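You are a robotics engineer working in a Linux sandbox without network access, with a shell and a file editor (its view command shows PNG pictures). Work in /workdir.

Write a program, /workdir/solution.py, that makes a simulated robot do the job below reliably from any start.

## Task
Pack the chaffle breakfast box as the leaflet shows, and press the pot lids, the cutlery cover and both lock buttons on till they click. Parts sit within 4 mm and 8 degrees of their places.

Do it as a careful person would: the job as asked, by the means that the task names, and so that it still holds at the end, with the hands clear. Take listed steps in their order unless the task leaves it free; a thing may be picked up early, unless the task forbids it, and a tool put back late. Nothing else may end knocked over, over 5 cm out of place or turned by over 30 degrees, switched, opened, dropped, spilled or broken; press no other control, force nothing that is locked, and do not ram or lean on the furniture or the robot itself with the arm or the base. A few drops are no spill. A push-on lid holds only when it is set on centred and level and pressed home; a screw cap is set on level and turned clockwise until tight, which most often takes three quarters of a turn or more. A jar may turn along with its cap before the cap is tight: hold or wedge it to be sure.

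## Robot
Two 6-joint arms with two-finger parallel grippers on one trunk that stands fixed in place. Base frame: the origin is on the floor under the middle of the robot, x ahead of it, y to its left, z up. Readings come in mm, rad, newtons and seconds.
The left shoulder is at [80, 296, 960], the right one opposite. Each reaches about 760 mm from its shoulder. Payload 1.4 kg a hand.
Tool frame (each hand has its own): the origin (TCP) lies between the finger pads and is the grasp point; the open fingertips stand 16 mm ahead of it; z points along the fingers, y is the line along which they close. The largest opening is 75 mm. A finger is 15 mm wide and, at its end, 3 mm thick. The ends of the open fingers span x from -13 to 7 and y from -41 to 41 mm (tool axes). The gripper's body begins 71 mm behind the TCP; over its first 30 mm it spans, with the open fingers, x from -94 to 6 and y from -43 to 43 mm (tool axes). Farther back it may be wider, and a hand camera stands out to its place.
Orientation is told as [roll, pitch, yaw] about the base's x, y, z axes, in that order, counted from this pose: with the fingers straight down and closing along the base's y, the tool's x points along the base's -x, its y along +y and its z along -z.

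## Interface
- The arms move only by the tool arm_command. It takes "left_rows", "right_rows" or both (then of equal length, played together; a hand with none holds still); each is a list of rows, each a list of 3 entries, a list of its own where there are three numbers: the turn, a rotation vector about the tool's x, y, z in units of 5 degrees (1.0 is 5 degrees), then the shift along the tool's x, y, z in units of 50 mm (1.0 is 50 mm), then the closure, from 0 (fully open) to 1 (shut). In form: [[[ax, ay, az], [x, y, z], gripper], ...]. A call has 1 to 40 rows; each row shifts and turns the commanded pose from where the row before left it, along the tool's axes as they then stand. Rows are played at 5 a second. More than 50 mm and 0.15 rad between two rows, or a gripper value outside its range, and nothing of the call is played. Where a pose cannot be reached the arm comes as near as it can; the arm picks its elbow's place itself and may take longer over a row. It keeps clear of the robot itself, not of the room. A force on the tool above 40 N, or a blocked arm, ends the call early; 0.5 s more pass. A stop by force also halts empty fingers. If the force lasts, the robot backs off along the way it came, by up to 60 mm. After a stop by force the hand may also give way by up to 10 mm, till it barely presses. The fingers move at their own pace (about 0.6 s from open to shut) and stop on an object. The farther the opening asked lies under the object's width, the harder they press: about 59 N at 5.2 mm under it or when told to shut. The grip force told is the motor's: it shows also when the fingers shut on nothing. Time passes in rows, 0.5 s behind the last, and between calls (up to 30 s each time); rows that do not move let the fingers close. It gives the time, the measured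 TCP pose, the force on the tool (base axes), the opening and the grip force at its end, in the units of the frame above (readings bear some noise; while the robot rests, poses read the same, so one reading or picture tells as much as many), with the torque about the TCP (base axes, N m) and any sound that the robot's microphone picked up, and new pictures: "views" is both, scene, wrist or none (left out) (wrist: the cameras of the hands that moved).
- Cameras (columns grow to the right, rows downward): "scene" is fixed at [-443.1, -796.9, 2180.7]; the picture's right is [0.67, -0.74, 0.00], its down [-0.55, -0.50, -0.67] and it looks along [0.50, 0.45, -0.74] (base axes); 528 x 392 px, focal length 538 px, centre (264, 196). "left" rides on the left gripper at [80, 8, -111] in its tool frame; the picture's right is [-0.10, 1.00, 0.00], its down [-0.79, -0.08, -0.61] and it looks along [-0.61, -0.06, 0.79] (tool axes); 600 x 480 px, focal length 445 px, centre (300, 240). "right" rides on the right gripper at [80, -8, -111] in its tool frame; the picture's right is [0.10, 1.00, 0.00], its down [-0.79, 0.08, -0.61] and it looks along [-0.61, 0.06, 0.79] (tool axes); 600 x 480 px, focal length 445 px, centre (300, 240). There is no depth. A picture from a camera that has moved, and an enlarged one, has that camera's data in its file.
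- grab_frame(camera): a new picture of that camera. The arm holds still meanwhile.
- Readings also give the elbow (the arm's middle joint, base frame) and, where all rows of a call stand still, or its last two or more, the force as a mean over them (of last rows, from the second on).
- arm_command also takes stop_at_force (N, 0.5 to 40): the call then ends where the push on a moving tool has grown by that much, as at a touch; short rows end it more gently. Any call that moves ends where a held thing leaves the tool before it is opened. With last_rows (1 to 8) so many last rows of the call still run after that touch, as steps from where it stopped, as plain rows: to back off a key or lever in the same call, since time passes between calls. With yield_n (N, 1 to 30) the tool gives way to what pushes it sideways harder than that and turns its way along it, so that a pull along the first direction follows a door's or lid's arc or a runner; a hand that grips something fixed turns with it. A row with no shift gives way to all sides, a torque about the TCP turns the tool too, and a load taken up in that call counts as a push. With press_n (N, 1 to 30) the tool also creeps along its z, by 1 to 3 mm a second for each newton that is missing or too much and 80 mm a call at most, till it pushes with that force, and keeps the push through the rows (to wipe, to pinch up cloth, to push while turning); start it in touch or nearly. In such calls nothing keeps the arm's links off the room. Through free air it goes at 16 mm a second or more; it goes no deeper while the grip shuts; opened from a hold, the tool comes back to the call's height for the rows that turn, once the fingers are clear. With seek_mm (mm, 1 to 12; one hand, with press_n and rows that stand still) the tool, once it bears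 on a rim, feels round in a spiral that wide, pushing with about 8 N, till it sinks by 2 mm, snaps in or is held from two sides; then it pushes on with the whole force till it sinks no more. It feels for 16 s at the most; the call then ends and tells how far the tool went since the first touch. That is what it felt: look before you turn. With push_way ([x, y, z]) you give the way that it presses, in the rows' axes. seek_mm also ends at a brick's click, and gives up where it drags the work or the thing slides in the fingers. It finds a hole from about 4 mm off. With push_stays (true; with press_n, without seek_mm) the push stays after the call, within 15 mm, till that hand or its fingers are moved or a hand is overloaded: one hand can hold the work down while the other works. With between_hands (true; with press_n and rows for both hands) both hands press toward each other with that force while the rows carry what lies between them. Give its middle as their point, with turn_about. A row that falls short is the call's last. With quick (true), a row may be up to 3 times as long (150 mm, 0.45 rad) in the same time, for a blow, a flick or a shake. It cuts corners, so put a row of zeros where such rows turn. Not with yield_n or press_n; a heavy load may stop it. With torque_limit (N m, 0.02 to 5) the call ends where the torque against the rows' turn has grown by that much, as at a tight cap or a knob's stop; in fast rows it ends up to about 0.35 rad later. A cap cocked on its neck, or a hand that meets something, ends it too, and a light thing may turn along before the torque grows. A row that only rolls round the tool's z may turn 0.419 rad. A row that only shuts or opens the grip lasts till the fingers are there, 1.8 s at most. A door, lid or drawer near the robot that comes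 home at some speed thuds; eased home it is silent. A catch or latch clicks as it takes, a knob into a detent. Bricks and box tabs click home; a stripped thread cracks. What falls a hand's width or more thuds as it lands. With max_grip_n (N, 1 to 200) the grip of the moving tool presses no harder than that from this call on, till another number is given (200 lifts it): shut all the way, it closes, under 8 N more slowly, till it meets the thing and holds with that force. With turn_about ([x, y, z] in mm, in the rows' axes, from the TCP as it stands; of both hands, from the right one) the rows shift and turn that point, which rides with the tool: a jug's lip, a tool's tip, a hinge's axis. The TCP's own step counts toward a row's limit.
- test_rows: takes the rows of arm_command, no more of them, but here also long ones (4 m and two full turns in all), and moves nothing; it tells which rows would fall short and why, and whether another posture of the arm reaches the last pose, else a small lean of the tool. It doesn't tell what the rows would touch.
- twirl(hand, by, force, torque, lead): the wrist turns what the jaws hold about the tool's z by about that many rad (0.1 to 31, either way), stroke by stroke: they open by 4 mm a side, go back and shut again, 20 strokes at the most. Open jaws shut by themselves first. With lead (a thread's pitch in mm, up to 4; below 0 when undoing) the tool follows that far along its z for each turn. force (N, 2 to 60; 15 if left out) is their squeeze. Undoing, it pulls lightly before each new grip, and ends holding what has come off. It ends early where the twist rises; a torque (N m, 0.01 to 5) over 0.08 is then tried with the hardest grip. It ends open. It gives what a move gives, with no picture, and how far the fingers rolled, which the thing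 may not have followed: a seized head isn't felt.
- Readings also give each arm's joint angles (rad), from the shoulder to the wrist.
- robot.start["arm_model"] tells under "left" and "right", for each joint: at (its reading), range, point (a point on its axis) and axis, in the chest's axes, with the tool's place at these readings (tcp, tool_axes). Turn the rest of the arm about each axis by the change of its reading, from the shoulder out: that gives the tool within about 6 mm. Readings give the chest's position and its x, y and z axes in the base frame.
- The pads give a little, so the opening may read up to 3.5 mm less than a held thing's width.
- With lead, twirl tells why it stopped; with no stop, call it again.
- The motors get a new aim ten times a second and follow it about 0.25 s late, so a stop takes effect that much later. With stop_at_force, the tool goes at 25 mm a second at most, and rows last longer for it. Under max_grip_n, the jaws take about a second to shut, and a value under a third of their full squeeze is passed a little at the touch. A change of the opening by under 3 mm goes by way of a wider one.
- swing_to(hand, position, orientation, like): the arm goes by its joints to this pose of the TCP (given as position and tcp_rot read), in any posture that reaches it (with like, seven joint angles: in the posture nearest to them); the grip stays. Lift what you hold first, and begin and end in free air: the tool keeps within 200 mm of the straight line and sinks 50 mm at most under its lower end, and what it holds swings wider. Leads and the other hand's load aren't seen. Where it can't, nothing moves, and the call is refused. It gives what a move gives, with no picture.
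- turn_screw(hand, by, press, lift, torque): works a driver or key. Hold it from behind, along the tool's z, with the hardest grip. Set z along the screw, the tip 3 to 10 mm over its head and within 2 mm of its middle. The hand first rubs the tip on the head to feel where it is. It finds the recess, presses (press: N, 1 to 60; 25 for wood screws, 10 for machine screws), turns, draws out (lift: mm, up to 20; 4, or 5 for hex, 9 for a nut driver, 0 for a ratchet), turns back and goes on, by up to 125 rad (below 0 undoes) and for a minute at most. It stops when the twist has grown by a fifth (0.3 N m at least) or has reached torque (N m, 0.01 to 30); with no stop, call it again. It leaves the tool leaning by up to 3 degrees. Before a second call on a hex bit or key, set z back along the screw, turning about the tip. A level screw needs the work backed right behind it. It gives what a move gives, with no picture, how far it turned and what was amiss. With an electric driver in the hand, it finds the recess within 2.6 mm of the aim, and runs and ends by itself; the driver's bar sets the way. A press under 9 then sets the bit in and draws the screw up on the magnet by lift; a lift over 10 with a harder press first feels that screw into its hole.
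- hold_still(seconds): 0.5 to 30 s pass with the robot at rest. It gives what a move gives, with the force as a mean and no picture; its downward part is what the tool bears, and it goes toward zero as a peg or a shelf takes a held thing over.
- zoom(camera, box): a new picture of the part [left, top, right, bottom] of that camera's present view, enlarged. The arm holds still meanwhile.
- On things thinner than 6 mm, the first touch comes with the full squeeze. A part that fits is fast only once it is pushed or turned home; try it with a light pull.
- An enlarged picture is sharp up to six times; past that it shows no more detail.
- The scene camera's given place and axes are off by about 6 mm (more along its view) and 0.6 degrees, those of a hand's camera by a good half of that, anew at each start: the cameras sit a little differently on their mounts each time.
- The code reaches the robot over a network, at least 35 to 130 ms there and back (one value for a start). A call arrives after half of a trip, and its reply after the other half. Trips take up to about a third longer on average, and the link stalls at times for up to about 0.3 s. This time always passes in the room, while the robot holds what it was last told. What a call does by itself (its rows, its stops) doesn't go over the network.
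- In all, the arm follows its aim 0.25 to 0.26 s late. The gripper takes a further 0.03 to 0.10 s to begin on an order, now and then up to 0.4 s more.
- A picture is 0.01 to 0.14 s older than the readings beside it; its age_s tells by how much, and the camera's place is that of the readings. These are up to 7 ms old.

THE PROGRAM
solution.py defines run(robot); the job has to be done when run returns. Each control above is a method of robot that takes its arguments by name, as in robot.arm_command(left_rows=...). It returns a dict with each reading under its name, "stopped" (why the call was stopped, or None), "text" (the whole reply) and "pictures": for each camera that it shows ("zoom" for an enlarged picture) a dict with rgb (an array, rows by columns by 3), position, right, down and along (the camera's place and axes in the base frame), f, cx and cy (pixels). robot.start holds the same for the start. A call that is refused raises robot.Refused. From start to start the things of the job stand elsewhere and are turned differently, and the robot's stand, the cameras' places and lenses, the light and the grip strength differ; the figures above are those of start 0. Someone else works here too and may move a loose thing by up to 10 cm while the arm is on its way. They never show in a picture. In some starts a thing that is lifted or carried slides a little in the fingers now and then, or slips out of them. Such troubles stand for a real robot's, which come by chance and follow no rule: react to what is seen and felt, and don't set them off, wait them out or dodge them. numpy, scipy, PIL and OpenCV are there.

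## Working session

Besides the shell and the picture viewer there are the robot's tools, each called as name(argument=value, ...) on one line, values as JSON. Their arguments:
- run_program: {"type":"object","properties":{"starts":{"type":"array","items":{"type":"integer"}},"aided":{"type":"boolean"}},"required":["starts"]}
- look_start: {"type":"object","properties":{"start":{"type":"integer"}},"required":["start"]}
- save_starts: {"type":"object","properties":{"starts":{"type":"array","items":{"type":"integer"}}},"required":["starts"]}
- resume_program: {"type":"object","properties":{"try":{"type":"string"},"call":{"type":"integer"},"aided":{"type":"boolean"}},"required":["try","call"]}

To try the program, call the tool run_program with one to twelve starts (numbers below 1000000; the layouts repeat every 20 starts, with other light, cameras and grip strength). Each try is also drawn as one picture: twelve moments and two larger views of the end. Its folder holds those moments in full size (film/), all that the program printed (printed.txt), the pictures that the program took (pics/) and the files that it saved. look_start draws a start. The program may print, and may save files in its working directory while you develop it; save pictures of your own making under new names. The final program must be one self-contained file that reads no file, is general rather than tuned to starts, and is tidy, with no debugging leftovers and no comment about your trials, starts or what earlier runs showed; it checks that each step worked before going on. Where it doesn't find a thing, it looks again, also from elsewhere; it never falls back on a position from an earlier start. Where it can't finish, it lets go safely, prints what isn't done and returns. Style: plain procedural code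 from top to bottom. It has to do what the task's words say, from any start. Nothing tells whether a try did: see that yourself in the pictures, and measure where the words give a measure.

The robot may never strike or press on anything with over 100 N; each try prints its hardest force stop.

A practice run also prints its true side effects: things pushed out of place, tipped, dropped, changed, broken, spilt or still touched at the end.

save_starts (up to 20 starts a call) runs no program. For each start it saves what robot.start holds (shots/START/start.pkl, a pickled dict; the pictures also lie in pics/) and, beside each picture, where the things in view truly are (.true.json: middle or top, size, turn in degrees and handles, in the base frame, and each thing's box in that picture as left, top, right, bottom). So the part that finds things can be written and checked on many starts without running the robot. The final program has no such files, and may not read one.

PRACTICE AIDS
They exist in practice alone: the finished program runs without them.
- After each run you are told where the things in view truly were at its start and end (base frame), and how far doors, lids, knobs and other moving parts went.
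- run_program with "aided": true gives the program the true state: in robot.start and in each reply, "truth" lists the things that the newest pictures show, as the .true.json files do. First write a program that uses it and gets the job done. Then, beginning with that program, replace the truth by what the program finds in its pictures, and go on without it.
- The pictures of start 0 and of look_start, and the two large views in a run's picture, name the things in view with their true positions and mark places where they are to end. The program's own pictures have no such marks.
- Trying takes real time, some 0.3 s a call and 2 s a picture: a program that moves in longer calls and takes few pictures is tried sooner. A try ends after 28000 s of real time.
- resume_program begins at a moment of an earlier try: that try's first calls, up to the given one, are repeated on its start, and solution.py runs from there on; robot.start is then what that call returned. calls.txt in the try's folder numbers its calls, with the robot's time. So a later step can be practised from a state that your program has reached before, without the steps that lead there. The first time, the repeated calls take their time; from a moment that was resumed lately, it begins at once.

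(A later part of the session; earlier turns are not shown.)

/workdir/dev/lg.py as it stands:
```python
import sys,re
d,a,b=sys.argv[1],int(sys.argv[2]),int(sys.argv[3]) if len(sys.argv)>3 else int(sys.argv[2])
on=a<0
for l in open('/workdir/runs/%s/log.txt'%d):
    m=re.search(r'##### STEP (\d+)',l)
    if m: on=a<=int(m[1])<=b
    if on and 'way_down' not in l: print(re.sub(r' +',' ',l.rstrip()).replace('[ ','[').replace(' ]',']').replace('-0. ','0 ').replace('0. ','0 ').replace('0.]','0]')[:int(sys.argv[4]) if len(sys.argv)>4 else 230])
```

```bash
cd /workdir; wc -l src/*; ls runs | tail -20
```

```text
   156 src/a_geometry.py
   127 src/b_models.py
   235 src/c_arm.py
   218 src/d_space.py
   351 src/e_vision.py
   141 src/f_looking.py
   241 src/g_finding.py
   334 src/h_grips.py
   319 src/i_observing.py
   529 src/j_handling.py
   341 src/k_job.py
  2992 total
029_start59
029_start66
030_start30
030_start34
030_start35
030_start53
030_start57
030_start72
030_start79
030_start86
031_start34
032_start79
033_start40
033_start42
033_start44
033_start47
033_start51
033_start63
033_start65
033_start92
```

```bash
cd /workdir; python3 dev/lg.py 033_start65 5 5 220 | head -120
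```

```text
 583.5 c388 p85 ##### STEP 5 ice pack
 583.5 c388 p85 grab left ice pack [591. 342. 766.] mark 7.46 which 0 span 24 lean33 roll0 at [13. 0 53.] slant [0 0 0]
 593.9 c391 p86 observe ice pack s0.95 d[0.7 -4.1 0 0 -0.1 0.3] warp [0.1 0.3 0 0 0 0]
 596.8 c394 p86 TEXT stopped in row 1 (left hand): the force on the tool passed its limit at 40 N (the readings are from after the stop); the commanded pose is now the measured one
 599.1 c395 p86 recover !!! the left arm stopped: stopped in row 1 (left hand): the force on the tool passed its limit at 40 N (the readings are from after the stop); the commanded pose is now the measured one [50.1, 23.
 600.3 c396 p86 grab left ice pack [595. 343. 766.] mark 8.23 which 0 span 27 lean13 roll5 at [6. 0 52.] slant [-5. 0 -6.]
 613.6 c400 p87 observe ice pack s0.03 d[0 0 0 0 0 0] warp [0 0 0 0 0 -0]
 613.6 c400 p87 recover !!! the ice pack is not where it was [49.3, 23.9]
 613.6 c400 p87 look_for ice pack
 628.6 c410 p92 search -> ice pack 0.91 (array([560., 340., 766.]), array([0 , 0.01, 1.]))
 628.6 c410 p92 look_for -> [560 340 766.] [0 0.01 1.]
 628.6 c410 p92 seat_error -> ice pack [95.1 356. -3.5] 25.04
 628.6 c410 p92 grab left ice pack [560 340 766.] mark 9.61 which 0 span 24 lean26 roll0 at [0 0 56.] slant [0 0 0]
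 634.1 c413 p93 observe ice pack s0.93 d[0 0 -0.3 -0.1 0 0.1] warp [-0.3 0 -0.7 0 0 -0]
 638.1 c417 p93 settle -> [7.2 -1.3 -3.2]
 640.0 c419 p93 lower -> [7.3 0] left 13.23 F [2. -2. 7.] xy [10.5 0.2]
 647.8 c426 p96 recover !!! the fingers met something beside the ice pack [36.4, 23.9]
 647.8 c426 p96 grab left ice pack [560 341. 766.] mark 8.13 which 0 span 24 lean47 roll0 at [39. 0 52.] slant [0 0 0]
 652.8 c429 p97 observe ice pack s0.90 d[-4. 2.8 -0.2 -0.1 0 -0.3] warp [-0.1 0.2 -0.5 0 0 -0]
 655.8 c432 p97 settle -> [8.5 -1.1 -2.]
 658.0 c434 p97 lower -> [8. 0] left 16.12 F [0 0 5.] xy [17.6 0.6]
 665.9 c441 p100 recover !!! the fingers met something beside the ice pack [43.3, 23.9]
 665.9 c441 p100 grab left ice pack [564. 343. 766.] mark 7.66 which 0 span 24 lean16 roll0 at [-10 0 52.] slant [0 0 0]
 674.1 c444 p101 observe ice pack s1.00 d[-0.5 1.4 -0.3 0 0 0.1] warp [-0.1 0.1 -0.8 0 0 -0]
 678.3 c448 p101 settle -> [5. -0.6 -9.4]
 680.3 c450 p101 lower -> [9.3 0] left -5.57 F [7. 0 -0] xy [7.3 0.2]
 683.2 c453 p101 settle -> [7.9 0.7 -5.7]
 684.2 c454 p101 grab -> opening 23.60
 685.7 c456 p102 set_down left ice pack [335. 275. 740] drop 0.00 lean16 roll0
 691.2 c458 p103 observe ice pack s0.77 d[-0.7 0.1 0.2 -0.2 0.7 0.6] warp [0 0 0 0 0 0]
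 701.9 c467 p103 settle -> [20.9 -1.1 -5.3]
 703.3 c468 p103 lower -> [-3.5] left -3.06 F [-2. 0 10] xy [19.7 -1.]
 706.8 c471 p103 grab left ice pack [335. 275. 766.] mark 12.59 which 0 span 24 lean15 roll0 at [4. 0 55.] slant [0 0 0]
 710.4 c474 p104 observe ice pack s0.31 d[0 0 0 0 0 0] warp [0 0 0 0 0 -0]
 710.4 c474 p104 recover !!! the ice pack is not where it was [41.6, 23.9]
 710.4 c474 p104 look_for ice pack
 722.2 c486 p110 search -> ice pack 0.93 (array([357., 273., 767.]), array([-0., 0., 1.]))
 722.2 c486 p110 look_for -> [357. 273. 767.] [0 0 1.]
 722.2 c486 p110 seat_error -> ice pack [-106.1 288.7 -3.3] 15.69
 722.2 c486 p110 grab left ice pack [357. 273. 767.] mark 11.78 which 0 span 24 lean22 roll0 at [-5. 0 57.] slant [0 0 0]
 729.6 c489 p111 observe ice pack s0.54 d[-1.2 1.2 0 -0.1 -0.1 -1.1] warp [-0.1 -0.1 -0.1 -0.1 0 0]
 733.9 c493 p111 settle -> [9.2 -2.7 -4.2]
 736.2 c495 p111 lower -> [0] left 9.61 F [-3. 0 21.] xy [9.7 -2.2]
 744.9 c502 p114 GIVING UP STEP 5 the fingers met something beside the ice pack
 753.1 c507 p114 === CHECKPOINT step 6 call 507 cpu 127 rss 374 06:27
```

```bash
cd /workdir; cat src/c_arm.py src/h_grips.py
```

```text
# ---------------------------------------------------------------- the arms

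SIDE = {'left': 1, 'right': -1}
OTHER = {'left': 'right', 'right': 'left'}
LOW = np.array([-2.583, -1.536, 0.42, -1.536, 0.25, -2.059])
HIGH = np.array([3.019, 2.059, 3.054, 1.536, 2.89, 2.059])
STICTION = np.array([0.12, 0.4, 0.3, 0.3, 0.25, 0.2]) * DEG
BACKLASH = np.array([0.12, 0.05, 0.05, 0.05, 0.05, 0.05]) * DEG
STIFFNESS = np.array([80, 80, 80, 30, 10, 10]) * 1e3
FULL_OPENING = 75.
FINGERTIP = 16.
FINGER = np.array([[16, -6, 5, 2.5], [-10, -30, 5.5, 6.5], [-20, -39, 6, 10], [-52, -68, 6, 23.5],
                   [-71, -94, 6, 24]])       # z, least x, greatest x, thickness
ARMS = {}
WORLD = {}


def shoulder(hand):
    return ARMS[hand]['base'][:3, 3]


def set_errors(hand, errors):
    """Takes over an arm's errors; 'skew' leads from the frame of its readings to the true one."""
    nominal = shift(60, 300 * SIDE[hand], 960)
    base = nominal @ screw([*errors[30:], 0])
    ARMS[hand].update(errors=errors, base=base, skew=base @ inverse(nominal))


def links(hand, q):
    """The frames of the six joints and of the tool."""
    s, q = SIDE[hand], np.moveaxis(np.asarray(q, float), -1, 0)
    steps = [ARMS[hand]['base'] @ about(2, -s * q[0]), shift(20) @ about(1, q[1]),
             shift(z=264) @ about(1, q[2] - np.pi / 2), shift(245, 0, 60) @ about(1, q[3] - np.pi / 2),
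             shift(z=-74) @ about(0, s * (q[4] - np.pi / 2)), about(2, s * q[5]),
             shift(-44, 0, -166.3) @ about(1, np.pi)]
    return list(itertools.accumulate(steps, np.matmul))


def joint_screws(hand, frames):
    """How each joint moves the tool, as six columns of screws in the base frame."""
    s = SIDE[hand]
    axes = np.array([F[:3, k] * sign for F, k, sign in zip(frames, (2, 1, 1, 1, 0, 2), (-s, 1, 1, 1, s, s))])
    return np.c_[np.cross([F[:3, 3] for F in frames[:6]], axes), axes].T


def solve_joints(hand, tool, straightest=np.inf):
    """The joint angles for a tool pose; not a number where it is out of reach, unless the elbow's cosine is capped."""
    s, tool = SIDE[hand], inverse(ARMS[hand]['base']) @ tool
    wrist = apply(tool, [[-44, 0, -166.3]])[..., 0, :]
    swing = np.arctan2(wrist[..., 1], wrist[..., 0])
    M = about(2, -swing) @ tool @ about(1, np.pi)
    pitch = np.arctan2(M[..., 0, 2], M[..., 2, 2])
    out, up = norm(wrist[..., :2]) - 20 + 74 * np.sin(pitch), wrist[..., 2] + 74 * np.cos(pitch)
    upper, fore = 264, np.hypot(245, 60)
    with np.errstate(invalid='ignore'):
        bend = np.arccos(np.minimum((out ** 2 + up ** 2 - upper ** 2 - fore ** 2) / (2 * upper * fore), straightest))
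    lift = np.arctan2(out, up) - np.arctan2(fore * np.sin(bend), upper + fore * np.cos(bend))
    elbow = bend + np.arctan2(60, 245)
    return np.stack([-s * swing, lift, elbow, pitch - lift - elbow + np.pi,
                     np.pi / 2 - s * np.arcsin(np.clip(M[..., 1, 2], -1, 1)),
                     s * np.arctan2(M[..., 1, 0], M[..., 1, 1])], -1)


def error_terms(hand, q, slack):
    """What a joint's true angle differs by from its reading: offset, sag, backlash, side of the load."""
    F = links(hand, q)
    p = [M[:3, 3] for M in F]
    centres = np.array([p[0], (p[1] + p[2]) / 2, (p[2] + p[3]) / 2, 0.3 * p[3] + 0.7 * p[4], p[4],
                        apply(F[6], [[-44, 0, -90]])[0]])
    force = np.outer([0, 1.47, 0.98, 0.47, 0.4, 0.55], [0, 0, -9.81e-3])
    load = np.cumsum(np.c_[force, np.cross(centres, force)][::-1], 0)[::-1]
    torque = (load * joint_screws(hand, F).T).sum(1)
    return np.hstack([np.diag(v) for v in (np.ones(6), torque, slack, np.tanh(torque / 0.05))])


def true_joints(hand, q=None):
    arm = ARMS[hand]
    q = arm['q'] if q is None else q
    return q + error_terms(hand, q, arm['slack']) @ arm['errors'][6:30]


def read_joints(hand, true):
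    """What the joints read when they truly stand at these angles."""
    return true + (true - ARMS[hand]['errors'][6:12]) - true_joints(hand, true - ARMS[hand]['errors'][6:12])


def tool_pose(hand):
    return links(hand, true_joints(hand))[6]


def joint_room(hand, q):
    """How far true joint angles are from the nearest limit; below zero where they cannot be had."""
    read = q - ARMS[hand]['errors'][6:12]
    room = np.minimum(read - LOW, HIGH - read).min(-1)
    return np.nan_to_num(np.minimum(room, q[..., 2] - LOW[2]), nan=-1.)


def nominal_mount(hand):
    s = SIDE[hand]
    along = unit(np.array([-0.6064, -0.0591 * s, 0.793]))
    down = unit(np.cross(along, [-0.097 * s, 0.9953, 0]))
    M = shift(80.4, 7.8 * s, -111)
    M[:3, :3] = np.c_[np.cross(down, along), down, along]
    return M


def mount(hand):
    return nominal_mount(hand) @ screw(ARMS[hand]['errors'][:6])


def finger_corners(side, rows):
    return np.array([(x, side * y, z) for z, x0, x1, thick in rows for x in (x0, x1) for y in (0, thick)])


FINGER_SOLIDS = {s: [solid(finger_corners(s, rows), 1.5) for rows in (FINGER[:3], FINGER[2:])] for s in (1, -1)}
BODY = [block(-94, 6, -44, 44, -101, -71), block(-74, -14, -30, 30, -200, -101)]
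CAMERA = [block(74, 102, -22, 22, -134, -106), block(-14, 76, -6, 6, -130, -112)]
BODY_SOLIDS = [solid(corners, 4) for corners in (block(-94, 6, -62, 62, -101, -62), BODY[1])]
CAMERA_SOLIDS = [solid(corners, 4) for corners in CAMERA]
LINK_SOLIDS = {1: solid(block(-35, 35, -35, 35, -30, 294)), 2: solid(block(-30, 275, -35, 35, -20, 90)),
               3: solid(block(-35, 35, -35, 35, -100, 30))}


def arm_solids(hand, frames, opening, camera=True):
    parts = BODY_SOLIDS + (CAMERA_SOLIDS if camera else [])
    for s in (1, -1):
        parts = parts + moved(shift(y=s * opening / 2), FINGER_SOLIDS[s])
    return moved(frames[6], parts) + [moved(frames[k], [body])[0] for k, body in LINK_SOLIDS.items() if camera]


def read(reply):
    """Takes over the readings of a reply, and counts the clicks that were heard."""
    WORLD['heard'] += bool(re.search(r'heard:.*(click|snap)', reply.get('text', '')))
    for hand, arm in ARMS.items():
        if hand + '_position' in reply:
            M = shift(*reply[hand + '_position'])
            M[:3, :3] = Rotation.from_euler('xyz', reply[hand + '_tcp_rot']).as_matrix()
            q = solve_joints(hand, arm['skew'] @ M @ about(1, np.pi), 0.9999)
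            arm['slack'] = np.clip(arm['slack'] + (q - arm.get('q', q)) / BACKLASH, -1, 1)
            arm.update(q=q, opening=reply[hand + '_opening'], force=np.array(reply[hand + '_wrist_force']))
    return reply


def resync(hand):
    """Sets the commanded pose to the one that is read, so that it is known again."""
    arm, robot = ARMS[hand], WORLD['robot']
    arm['aim'] = arm['q'].copy()
    M = inverse(arm['skew']) @ links(hand, arm['aim'])[6] @ about(1, np.pi)
    try:
        read(robot.swing_to(hand=hand, position=M[:3, 3].tolist(),
                            orientation=Rotation.from_matrix(M[:3, :3]).as_euler('xyz').tolist()))
    except robot.Refused:
        pass


def send(hand, path=(), rest=0, closing=0., **options):
    """Plays commanded joint angles, one set a row, and then some rows at rest; the fingers close by so many mm meanwhile."""
    arm = ARMS[hand]
    path = [arm['aim']] + list(path)
    path = np.array(path + [path[-1]] * rest)
    tools = links(hand, path)[6]
    steps = unscrew(inverse(tools[:-1]) @ tools[1:])
    closures = np.clip(arm['closure'] + np.linspace(0, closing / FULL_OPENING, len(steps)), 0, 1).tolist()
    rows = [[(v[3:] / (5 * DEG)).round(6).tolist(), (v[:3] / 50).round(6).tolist(), closure] for v, closure in zip(steps, closures)]
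    arm['closure'] = closures[-1]
    for first in range(0, len(rows), 40):
        try:
            reply = read(WORLD['robot'].arm_command(**{hand + '_rows': rows[first:first + 40]}, **options))
        except WORLD['robot'].Refused as refusal:
            raise Setback(f'the {hand} arm refused a move') from refusal
        arm['aim'] = path[min(first + 40, len(rows))]
        if reply['stopped'] or 'out of reach' in reply['text']:
            arm['shunned'].append(tools[-1])
            resync(hand)
            raise Setback(f'the {hand} arm stopped: {reply["stopped"] or "out of reach"}')
    return reply


def in_rows(hand, corners, pace, gently=False):
    """Cuts a path through joint angles into rows, at a share of the greatest speed; gently eases in and out."""
    dense = np.vstack([np.linspace(a, b, 25)[1:] for a, b in zip(corners, corners[1:])])
    dense = np.vstack([corners[0], dense])
    tools = links(hand, dense)[6]
    steps = unscrew(inverse(tools[:-1]) @ tools[1:])
    cost = np.max([norm(steps[:, :3]) / 48, norm(steps[:, 3:]) / 0.143, abs(np.diff(dense, axis=0)).max(1) / 0.25], 0)
    done = np.r_[0, np.cumsum(cost + 1e-9)] / pace
    marks = np.linspace(0, done[-1], int(done[-1]) + 2)[1:]
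    if gently:
        marks = np.convolve(np.r_[0, 0, marks, done[-1], done[-1]], np.ones(3) / 3, 'valid')
    return np.array([np.interp(marks, done, column) for column in dense.T]).T


def grip(hand, opening, force=200):
    """Opens or shuts the fingers. A thing that turns between them may end the call early, so it is repeated."""
    ARMS[hand]['closure'] = float(np.clip(1 - opening / FULL_OPENING, 0, 1))
    try:
        send(hand, rest=1, max_grip_n=force)
    except Setback:
        send(hand, rest=1, max_grip_n=force)


def straight(hand, start, goal, pieces=6):
    """True joint angles along the straight way between two tool poses."""
    step = unscrew(inverse(start) @ goal)
    return solve_joints(hand, start @ screw(np.linspace(0, 1, pieces + 1)[:, None] * step), 0.9999)


def slide(hand, goal, speed=60., **options):
    """Moves the tool straight to a pose (speed in mm/s), with each joint led by its friction."""
    arm = ARMS[hand]
    way = straight(hand, tool_pose(hand), goal)
    room = joint_room(hand, way)
    if room[-1] < -0.03 or room.min() < min(room[0], 0) - 0.03:
        raise Setback(f'the {hand} arm cannot go straight there')
    way = way + np.linspace(arm['q'] - way[0], read_joints(hand, way[-1]) - way[-1], len(way))
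    rows = in_rows(hand, way, min(speed / 240, 0.8))
    lead = STICTION * np.tanh(np.diff(rows, axis=0, prepend=way[:1]) / (0.15 * DEG))
    rows = np.clip(rows + lead + arm['sag'], LOW - [0, 0, 0.06, 0, 0, 0], HIGH)
    send(hand, np.vstack([in_rows(hand, [arm['aim'], rows[0]], 1.), rows[1:]]), **options)
    return lead[-1]


def settle(hand, goal, tolerance=0.7, tries=5, speed=60., point=(0, 0, 0)):
    """Slides to a pose and repeats it, asking a little less each time, until a point that rides with the tool reads there."""
    arm = ARMS[hand]
    for done in range(tries):
        lead = slide(hand, goal, speed)
        miss = (apply(tool_pose(hand), [point]) - apply(goal, [point]))[0]
        if norm(miss) > 18:
            break
        arm['sag'] = np.clip(0.6 * arm['sag'] + 0.4 * (arm['aim'] - lead - arm['q']), -1.5 * DEG, 1.5 * DEG)
        if norm(miss * [1, 1, 0.6]) < tolerance * (1 + 0.04 * done ** 2):
            break
    return miss


# ---------------------------------------------------------------- choosing grips

PAD = np.array([(x, 0, z) for z in np.arange(14, -11, -2.5) for x in np.arange(3, max(-13, 0.92 * z - 19), -2.5)])
FACE_CENTRE = np.array([100, 70])


def pinch(width, corners, enough, frame=np.eye(4), merit=0.):
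    """Two opposite faces of a part, across the y of a frame; enough is the area (mm2) that holds well."""
    face = np.zeros(2 * FACE_CENTRE[::-1], np.float32)
    cv2.fillConvexPoly(face, cv2.convexHull(np.round(corners + FACE_CENTRE).astype(np.int32)), 1)
    return dict(width=width, face=cv2.blur(face, (3, 3)), points=cv2.findNonZero(face)[:, 0] - FACE_CENTRE,
                enough=enough, frame=frame, merit=merit)


def area(x0, x1, z0, z1):
    return block(x0, x1, 0, 0, z0, z1)[:, ::2]


def lying_pinch(height, length, thick):
    """Across the height of a plate that has fallen over."""
    return pinch(height, area(-length / 2, length / 2, -thick / 2, thick / 2), 10 * thick, shift(z=height / 2) @ about(0, np.pi / 2), -1.)


PINCHES = {
    'long divider': [pinch(3, area(-77, 77, 2, 53), 200), lying_pinch(54, 150, 6)],
    'short divider': [pinch(3, area(-50, 50, 2, 53), 200), lying_pinch(54, 96, 6)],
    'chaffle': [pinch(12.8, 43 * np.c_[np.cos(np.linspace(0, np.pi)), np.sin(np.linspace(0, np.pi))], 170), lying_pinch(46.4, 12, 9)],
    'ice pack': [pinch(24, area(-41, 41, 5, 50), 120), lying_pinch(53, 80, 13), pinch(24, area(-43, 43, 47, 53), 120, merit=-8.)],
    'sausage': [pinch(19.8, area(-36, 36, 8, 12), 50)],
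    'syrup pot': [pinch(38.2, area(-2, 2, 1, 37), 70)], 'cheese pot': [pinch(38.2, area(-2, 2, 1, 37), 70)],
    'pot lid': [pinch(45.2, area(-2, 2, 1, 9), 32)], 'button': [pinch(20, area(-2, 2, 1, 12), 42)],
    'fork': [pinch(10.8, area(-65, 18, 2, 8), 50)], 'spoon': [pinch(10.8, area(-65, 18, 2, 8), 50)],
    'cover': [pinch(57.2, area(-78, 78, 1, 11), 90)],
    'lid': [pinch(49.6, area(-75, 75, 5, 16), 100)] + [pinch(2.6, area(-40, 40, 5, 16), 100, shift(y=y), -2.) for y in (-23.5, 23.5)],
    'box': [pinch(9.5, area(-4.7, 4.7, 25, 54), 130, shift(y=s * 78.1)) for s in (1, -1)]
    + [pinch(2.5, area(30 * e, 95 * e, 30, 61), 220, shift(y=s * 81.5)) for s in (1, -1) for e in (1, -1)]}
SLANTED = {'long divider': 1., 'short divider': 1., 'chaffle': 1.2, 'ice pack': 1.2, 'sausage': 0.8,
           'lid': 0.3, 'cover': 0.15, 'fork': 0.4, 'spoon': 0.4}
DROPS = {'sausage': (0, 8), 'ice pack': (0, 26), 'fork': (6, 11), 'spoon': (6, 11), 'chaffle': (0, 8)}
RELEASE = {'fork': 3, 'spoon': 3}
LEVEL_MERIT = np.array([-np.inf, 0, 1.4, 2.3, 2.8, 3.])
HOVER = 45.


def shape_grips(name, which, tools):
    """Centres tool poses, in the part's frame, between the faces of their pinches and tells how well they hold.

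    A tool may come at a slant; 'grip' is its pose once the part has turned into the fingers.
    A grip is 'sound' if the part may be lifted with it.
    """
    count = len(tools)
    out = dict(which=which, tool=tools.copy(), grip=tools.copy(), sound=np.zeros(count, bool),
               span=np.zeros(count), width=np.zeros(count), mark=np.zeros(count))
    for k, faces in enumerate(PINCHES[name]):
        these = which == k
        local = inverse(faces['frame']) @ tools[these]
        pads, sign = apply(local, PAD), np.sign(local[:, 1, 1])
        across = local[:, :3, 1] * sign[:, None]
        reaches, areas, middle = [], [], 0
        for s in (1, -1):
            way = (s * faces['width'] / 2 - pads[..., 1]) / across[:, 1:2]
            hits = pads[..., ::2] + way[..., None] * across[:, None, ::2]
            touch = lookup(faces['face'], hits + FACE_CENTRE)
            reaches.append(np.where(touch > 0.3, s * way, -200).max(1, initial=-200))
            areas.append(touch.sum(1) * 6.25)
            middle = middle + (touch * hits[..., 0]).sum(1) / (2 * touch.sum(1) + 1e-6)
        local[:, :3, 3] += across * (reaches[0] - reaches[1])[:, None] / 2
        slant, hold = np.arccos(np.minimum(across[:, 1], 1)), np.minimum(*areas) / faces['enough']
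< truncated 97 characters >ocal
        square[:, :3, 3] = local[:, :3, 3] * [1, 0, 1]
        lever = abs(middle - apply(inverse(faces['frame']), [KINDS[name]['middle']])[0, 0])
        out['tool'][these], out['grip'][these] = faces['frame'] @ local, faces['frame'] @ square
        out['span'][these], out['width'][these] = sum(reaches), faces['width']
        out['sound'][these] = (hold > 0.6) & (slant < (0.08 if 'divider' in name else 0.22))
        out['mark'][these] = np.where((hold > 0.25) & (slant < SLANTED.get(name, 0) + 0.01),
                                      faces['merit'] + 4 * np.minimum(hold, 1) - lever / 30 - 3 * slant, -np.inf)
    return out


def some_of(table, rows):
    return {key: column[rows] for key, column in table.items()}


def together(*tables):
    return {key: np.concatenate([table[key] for table in tables]) for key in tables[0]}


def best_of(table, count=None):
    order = np.argsort(-table['mark'])
    return some_of(table, order[np.isfinite(table['mark'][order])][:count])


def spots_on(name, which):
    """Poses on the upper faces of pinches."""
    spots = np.zeros((len(which), 4, 4))
    for k, faces in enumerate(PINCHES[name]):
        x, z = faces['points'][RANDOM.integers(len(faces['points']), size=(2, (which == k).sum()))].T
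        spots[which == k] = faces['frame'] @ shift(x[:, 0], 0, z.max(1))
    return spots


def pad_spots(count):
    return shift(*-PAD[RANDOM.integers(len(PAD) // 2, size=count)].T)


def square_grips(name, count):
    """Grips that come square to the faces."""
    which = RANDOM.integers(len(PINCHES[name]), size=count)
    turns = about(1, np.pi + RANDOM.uniform(-1.3, 1.3, count) * RANDOM.choice([0.3, 1], count)) @ about(2, RANDOM.choice([0, np.pi], count))
    return shape_grips(name, which, spots_on(name, which) @ turns @ pad_spots(count))


def slanting_grips(hand, part, count=20000):
    """Grips that come from where the arm can reach."""
    name, away, batches = part['kind'], (centre_of(part) - shoulder(hand))[:2], []
    least = np.arcsin(np.clip((norm(away) - 600) / 240, 0, 0.75))
    while len(batches) < 15 and sum(np.isfinite(batch['mark']).sum() for batch in batches) < 1500:
        which = RANDOM.integers(len(PINCHES[name]), size=count)
        yaw, lean, roll = RANDOM.uniform([-1.3, least, -2.1], [1.3, 1.3, 2.1], (count, 3)).T
        yaw = np.arctan2(away[1], away[0]) + yaw * RANDOM.choice([0.4, 1], count)
        tools, spots = about(2, yaw) @ about(1, -lean) @ about(2, roll) @ about(1, np.pi), part['pose'] @ spots_on(name, which)
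        tools[:, :3, 3] = spots[:, :3, 3]
        good = np.flatnonzero(abs((tools[:, :3, 1] * spots[:, :3, 1]).sum(1)) > np.cos(SLANTED[name]))
        tools, which = tools[good] @ pad_spots(len(good)), which[good]
        good = np.flatnonzero(tools[:, 2, 3] + (tools[:, 2, :3] @ np.vstack(BODY + CAMERA).T).min(1) > TABLE + 2)
        good = good[comfort(hand, tools[good]) > 0][:3000]
        batches.append(shape_grips(name, which[good], inverse(part['pose']) @ tools[good]))
    return together(*batches)


def comfort(hand, tools, q=None):
    """How easily the arm takes tool poses: 1 with room to spare, below 0 where it cannot."""
    q = solve_joints(hand, tools) if q is None else q
    reach = 516 * (np.cos(0.09) - np.cos((np.nan_to_num(q[..., 2]) - 0.24) / 2))
    return np.minimum(np.minimum(joint_room(hand, q) / 0.15, reach / 20), 1)


def rate(hand, tools, openings, worth, maps, lift):
    """Marks for tool poses at which to take or leave a part, coming from and going to a height above."""
    shape = tools.shape[:-2]
    tools, openings, worth = tools.reshape(-1, 4, 4), np.broadcast_to(openings, shape).ravel(), np.broadcast_to(worth, shape).ravel()
    marks, worth = np.full(len(tools), -np.inf), worth - np.arccos(np.clip(-tools[:, 2, 2], -1, 1)) ** 2
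    some = np.flatnonzero(np.isfinite(worth) & (tools[:, 2, 2] < -0.25))
    for height in (lift, 0):
        q = solve_joints(hand, shift(z=height) @ tools[some])
        ease = comfort(hand, None, q)
        worth[some] += ease
        some, q = some[ease > 0.1], q[ease > 0.1]
    marks[some] = worth[some] + LEVEL_MERIT[clearance(tools[some], openings[some], maps)] - 0.12 * abs(q - true_joints(hand))[:, 5]
    cramped = (norm((tools[some, :3, 3] - shoulder(hand))[:, :2]) < 370) | (tools[some, 0] @ [86, 0, -120, 1] < 215) | (tools[some, 0, 3] < 290)
    cramped &= np.isfinite(marks[some])
    marks[some[cramped][body_gap(hand, q[cramped]) < 0]] = -np.inf
    for tool in ARMS[hand]['shunned']:
        marks[some] -= 2 * np.exp(-(norm(tools[some, :2, 3] - tool[:2, 3]) / 40) ** 2 - ((tools[some, :3, :3] - tool[:3, :3]) ** 2).sum((1, 2)) / 0.3)
    return marks.reshape(shape)


def spin_of(name, numbers):
    """Turns about a part's spin axis, chosen by numbers from 0 to 1."""
    shape = KINDS[name]
    angles = {2: 2 * np.pi * numbers, 0: 0.7 * (2 * numbers - 1) * abs(2 * numbers - 1), None: 0 * numbers}[shape['spin']]
    return shift(*shape['middle']) @ about(shape['spin'] or 0, angles) @ shift(*-shape['middle'])


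def taking(part, maps):
    """The task of picking a part up. A way of doing it: the spin of the grip about the part, and the opening."""
    name, spares = part['kind'], (5, 7) if part.get('on') is WORLD['box'] else (7, 29)

    def tools_for(grips, ways):
        return (part['pose'] @ spin_of(name, ways[:, 0]) @ grips['tool'][:, None],
                np.minimum(grips['span'][:, None] + np.interp(ways[:, 1], (0, 1), spares), FULL_OPENING))

    def judge(hand, grips, ways):
        tools, openings = tools_for(grips, ways)
        tipping = abs((part['pose'] @ (grips['tool'] - grips['grip']))[:, 2, 1:2])
        return rate(hand, tools, openings, -(6 if 'divider' in name else 0 if name == 'sausage' else 3) * tipping - openings / 60, maps, HOVER)
    return dict(key='take', judge=judge, tools=tools_for, size=2, count=4 if KINDS[name]['spin'] is None else 40)


def seating(part, seat, maps):
    """The task of setting a part into its seat. A way of doing it: its spin, its end for end, the height to let go from."""
    name, lift = part['kind'], max(25., TABLE + RIM + 14 - seat[2, 3])

    def drop_for(ways):
        return np.interp(ways[:, 2], (0.23, 1), DROPS.get(name, (0, 0)))

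    def poses_for(ways):
        return seat @ about(2, np.pi * (ways[:, 1] > 0.5) * KINDS[name]['flip']) @ spin_of(name, ways[:, 0])

    def judge(hand, grips, ways):
        tools = shift(z=drop_for(ways)) @ poses_for(ways) @ grips['grip'][:, None]
        worth = -0.15 * drop_for(ways) - 3 * (ways[:, 1] > 0.5) * (name == 'lid')
        return rate(hand, tools, grips['width'][:, None] + (0 if name in RELEASE else 4), worth, maps, lift)
    return dict(key='leave', judge=judge, drop=drop_for, poses=poses_for, size=3, lift=lift,
                count=40 if KINDS[name]['spin'] is not None else 12 if name in DROPS else 4)


def parking(part, maps, hands, reserved=()):
    """The task of standing a part on a free spot within reach of one of the hands. A way of doing it: turn and place."""
    shape, here = KINDS[part['kind']], centre_of(part)[:2]
    taken = np.where(WORLD['table'], maps[0], 2 * TABLE)
    stamp(taken, reserved)
    room = cv2.distanceTransform((taken < TABLE + 2).astype(np.uint8), cv2.DIST_L2, 3)
    spots = np.argwhere(room[::5, ::5] > 16 + shape['size'][1] / 2) * 5 + ORIGIN
    spots = spots[np.argsort(np.min([np.maximum(norm(spots - shoulder(h)[:2]), 480) for h in hands], 0) + norm(spots - here) / 5)[:2500]]

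    def poses_for(ways):
        x, y = spots[(ways[:, 1] % 1 * len(spots)).astype(int)].T
        return shift(x, y, TABLE) @ about(2, 2 * np.pi * ways[:, 0])

    def judge(hand, grips, ways):
        poses = poses_for(ways)
        free = room[cells(apply(poses, shape['cloud']))].min(1)
        far = np.min([norm(poses[:, :2, 3] - shoulder(h)[:2]) for h in hands], 0)
        worth = np.where(free > 14, np.minimum(free, 35) / 12 - 3, -np.inf) - np.maximum(far - 480, 0) / 30 - norm(poses[:, :2, 3] - here) / 400
        return rate(hand, poses @ grips['grip'][:, None], grips['width'][:, None] + 10, worth, maps, HOVER)
    return dict(key='leave', judge=judge, drop=lambda ways: 0 * ways[:, 0], poses=poses_for, size=2, lift=HOVER, count=240)


def with_task(hand, grips, task, known=None, more=1):
    """The grips that serve for a task as well, each with its best way of doing it; known ways are varied."""
    count = task['count'] * more
    ways = (RANDOM.permuted(np.indices((count, task['size']))[0], axis=0) + RANDOM.random((count, task['size']))) / count
    if known is not None:
        varied = known[RANDOM.integers(len(known), size=count // 3)]
        ways = np.vstack([known[:2], varied + RANDOM.normal(size=varied.shape) * RANDOM.choice([0.015, 0.1], varied.shape), ways[:count // 4 + 1]])
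    marks = task['judge'](hand, grips, ways)
    return best_of({**grips, 'mark': grips['mark'] + marks.max(1), task['key']: ways[marks.argmax(1)]})


def improved(hand, name, grips, tasks, rounds=3):
    """Of the grips and of variations of the best, those that serve for all the tasks, the best first."""
    grips = best_of(grips)
    for task in tasks:
        grips = with_task(hand, grips, task)
    for turn in range(rounds if len(grips['mark']) else 0):
        parents = some_of(grips, (RANDOM.random(200) ** 2 * min(len(grips['mark']), 16)).astype(int))
        slanting = abs(parents['tool'] - parents['grip']).max((1, 2)) > 0.005
        moves = RANDOM.normal(size=(200, 6)) * [5, 0, 3, 0.1, 0.16, 0.1] * RANDOM.choice([0.25, 1], (200, 1)) * 0.8 ** turn
        moves[~slanting, 3::2] = 0
        children = shape_grips(name, parents['which'], parents['tool'] @ screw(moves))
        children = best_of(some_of(children, children['sound'] >= parents['sound']))
        for task in tasks:
            children = with_task(hand, children, task, grips[task['key']][:8])
        grips = best_of(together(grips, children))
    return grips


def top_mark(grips):
    return grips['mark'].max(initial=-np.inf)


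def sound_first(grips):
    return some_of(grips, grips['sound']) if grips['sound'].any() else grips


def picks(hand, part, maps):
    """The ways for a hand to get hold of a part, the best first; only the sound ones if there are any."""
    name, task = part['kind'], taking(part, maps)
    grips = sound_first(improved(hand, name, square_grips(name, 300 if KINDS[name]['spin'] is not None else 1500), [task]))
    if name in SLANTED and not (top_mark(grips) > 7 and grips['sound'][0]):
        grips = best_of(together(grips, improved(hand, name, slanting_grips(hand, part), [task], rounds=8)))
    return sound_first(grips)


def leavings(hand, name, task):
    """The grips with which a hand can set a part down, the best first."""
    return sound_first(improved(hand, name, square_grips(name, 20000 // max(task['count'], 25)), [task], rounds=2))


# ---------------------------------------------------------------- passing a part from hand to hand

HAND_BALLS = np.array([(x, s * y, z, r, s) for s in (1, -1) for x, y, z, r in
                       ((-2, 1, 10, 7), (-7, 2, -1, 11), (-13, 4, -17, 18), (-12, 8, -42, 19), (-40, 8, -48, 22))]
                      + [(x, y, -82, 42, 0) for x in (-22, -66) for y in (-31, 31)]
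                      + [(-44, 0, -130, 36, 0), (-44, 0, -175, 40, 0), (86, 0, -120, 27, 0), (35, 0, -120, 22, 0)], float)


def hand_balls(tools, openings):
    return apply(tools, HAND_BALLS[:, :3] + np.multiply.outer(openings, HAND_BALLS[:, 4:] * [0, 0.5, 0]))


def backing(name, grip):
    """How far back along its fingers a hand must go from a grip for them to be clear of the part."""
    return FINGERTIP + 6 - apply(inverse(grip), KINDS[name]['hull'])[..., 2].min(-1)


def varied(grips, count):
    """The best grips, leaving out those that are much like a better one."""
    for step in (5, 7, 10, 14, 20):
        keys = np.c_[grips['which'], grips['grip'][:, :3, 3] / step, grips['grip'][:, :3, 2] * 28 / step, grips['grip'][:, :3, 1]].round()
        rows = np.sort(np.unique(keys, axis=0, return_index=True)[1])
        if len(rows) < 1.5 * count:
            break
    return some_of(grips, rows[:count])


def plan_handover(hand, name, given, taken, maps):
    """The best pair of grips for giving and for taking a part, with the part's pose in the air; None if there is none."""
    given, other, shape = varied(given, 50), OTHER[hand], KINDS[name]
    taken = varied(taken, 4000 // (len(given['mark']) + 4))
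    turns = shape['alike'][::9 if shape['spin'] is not None else 1]
    taken = together(*[{**taken, 'grip': turn @ taken['grip']} for turn in turns])
    radii, giver, gaps = HAND_BALLS[:, 3], hand_balls(given['grip'], given['width']).astype(np.float32), np.inf
    for back in (0, 25):
        taker = hand_balls(taken['grip'] @ shift(z=-back), taken['width'] + 18).astype(np.float32)
        gaps = np.minimum(gaps, [(norm(taker[:, :, None] - balls) - radii[:, None] - radii).min((1, 2)) for balls in giver])
        body = (norm(taker[:, 10:, None] - shape['cloud']) - radii[10:, None]).min((1, 2))
        gaps = np.where(body > 0, gaps, -1)
    marks = np.where(gaps > 3, given['mark'][:, None] + taken['mark'] + np.minimum(gaps, 12) / 6, -np.inf)
    for _ in range(12):
        i, j = np.unravel_index(marks.argmax(), marks.shape)
        if not np.isfinite(marks[i, j]):
            break
        poses = shift(*RANDOM.uniform([300, -160, TABLE + 110], [480, 160, TABLE + 240], (12000, 3)).T)
        poses[:, :3, :3] = Rotation.from_quat(RANDOM.normal(size=(len(poses), 4))).as_matrix()
        ease = np.ones(len(poses))
        for h, tool, spare in ((hand, given['grip'][i], 5), (other, taken['grip'][j], 30)):
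            for back in (0, backing(name, tool) + spare):
                ease = np.minimum(ease, comfort(h, poses @ tool @ shift(z=-back)))
                poses, ease = poses[ease > 0.5], ease[ease > 0.5]
        q, other_q = solve_joints(hand, poses @ given['grip'][i]), solve_joints(other, poses @ taken['grip'][j])
        a, b = balls(hand, q), balls(other, other_q)
        apart = norm(a[:, :, None] - b[:, None]) - ARM_BALLS[:, 4:] - ARM_BALLS[:, 4]
        room = np.min([apart[:, :10].min((1, 2)), apart[:, :, :10].min((1, 2)), body_gap(hand, q) + 10, body_gap(other, other_q) + 10,
                       arm_gap(other, other_q, home(hand)) - 30, headroom(hand, q, maps), headroom(other, other_q, maps), above(poses, shape['cloud'], maps[-1])], 0)
        if (room > 20).any():
            worth = np.where(room > 20, ease + np.minimum(room, 50) / 50 - (poses[:, 2, 3] - TABLE) / 150, -np.inf)
            return dict(given=some_of(given, [i]), taken=some_of(taken, [j]), pose=poses[worth.argmax()], mark=marks[i, j])
        marks -= 0.3 * np.outer(given['grip'][:, :3, 2] @ given['grip'][i, :3, 2] > 0.95, taken['grip'][:, :3, 2] @ taken['grip'][j, :3, 2] > 0.95)
        marks[i, j] = -np.inf
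    return None
```

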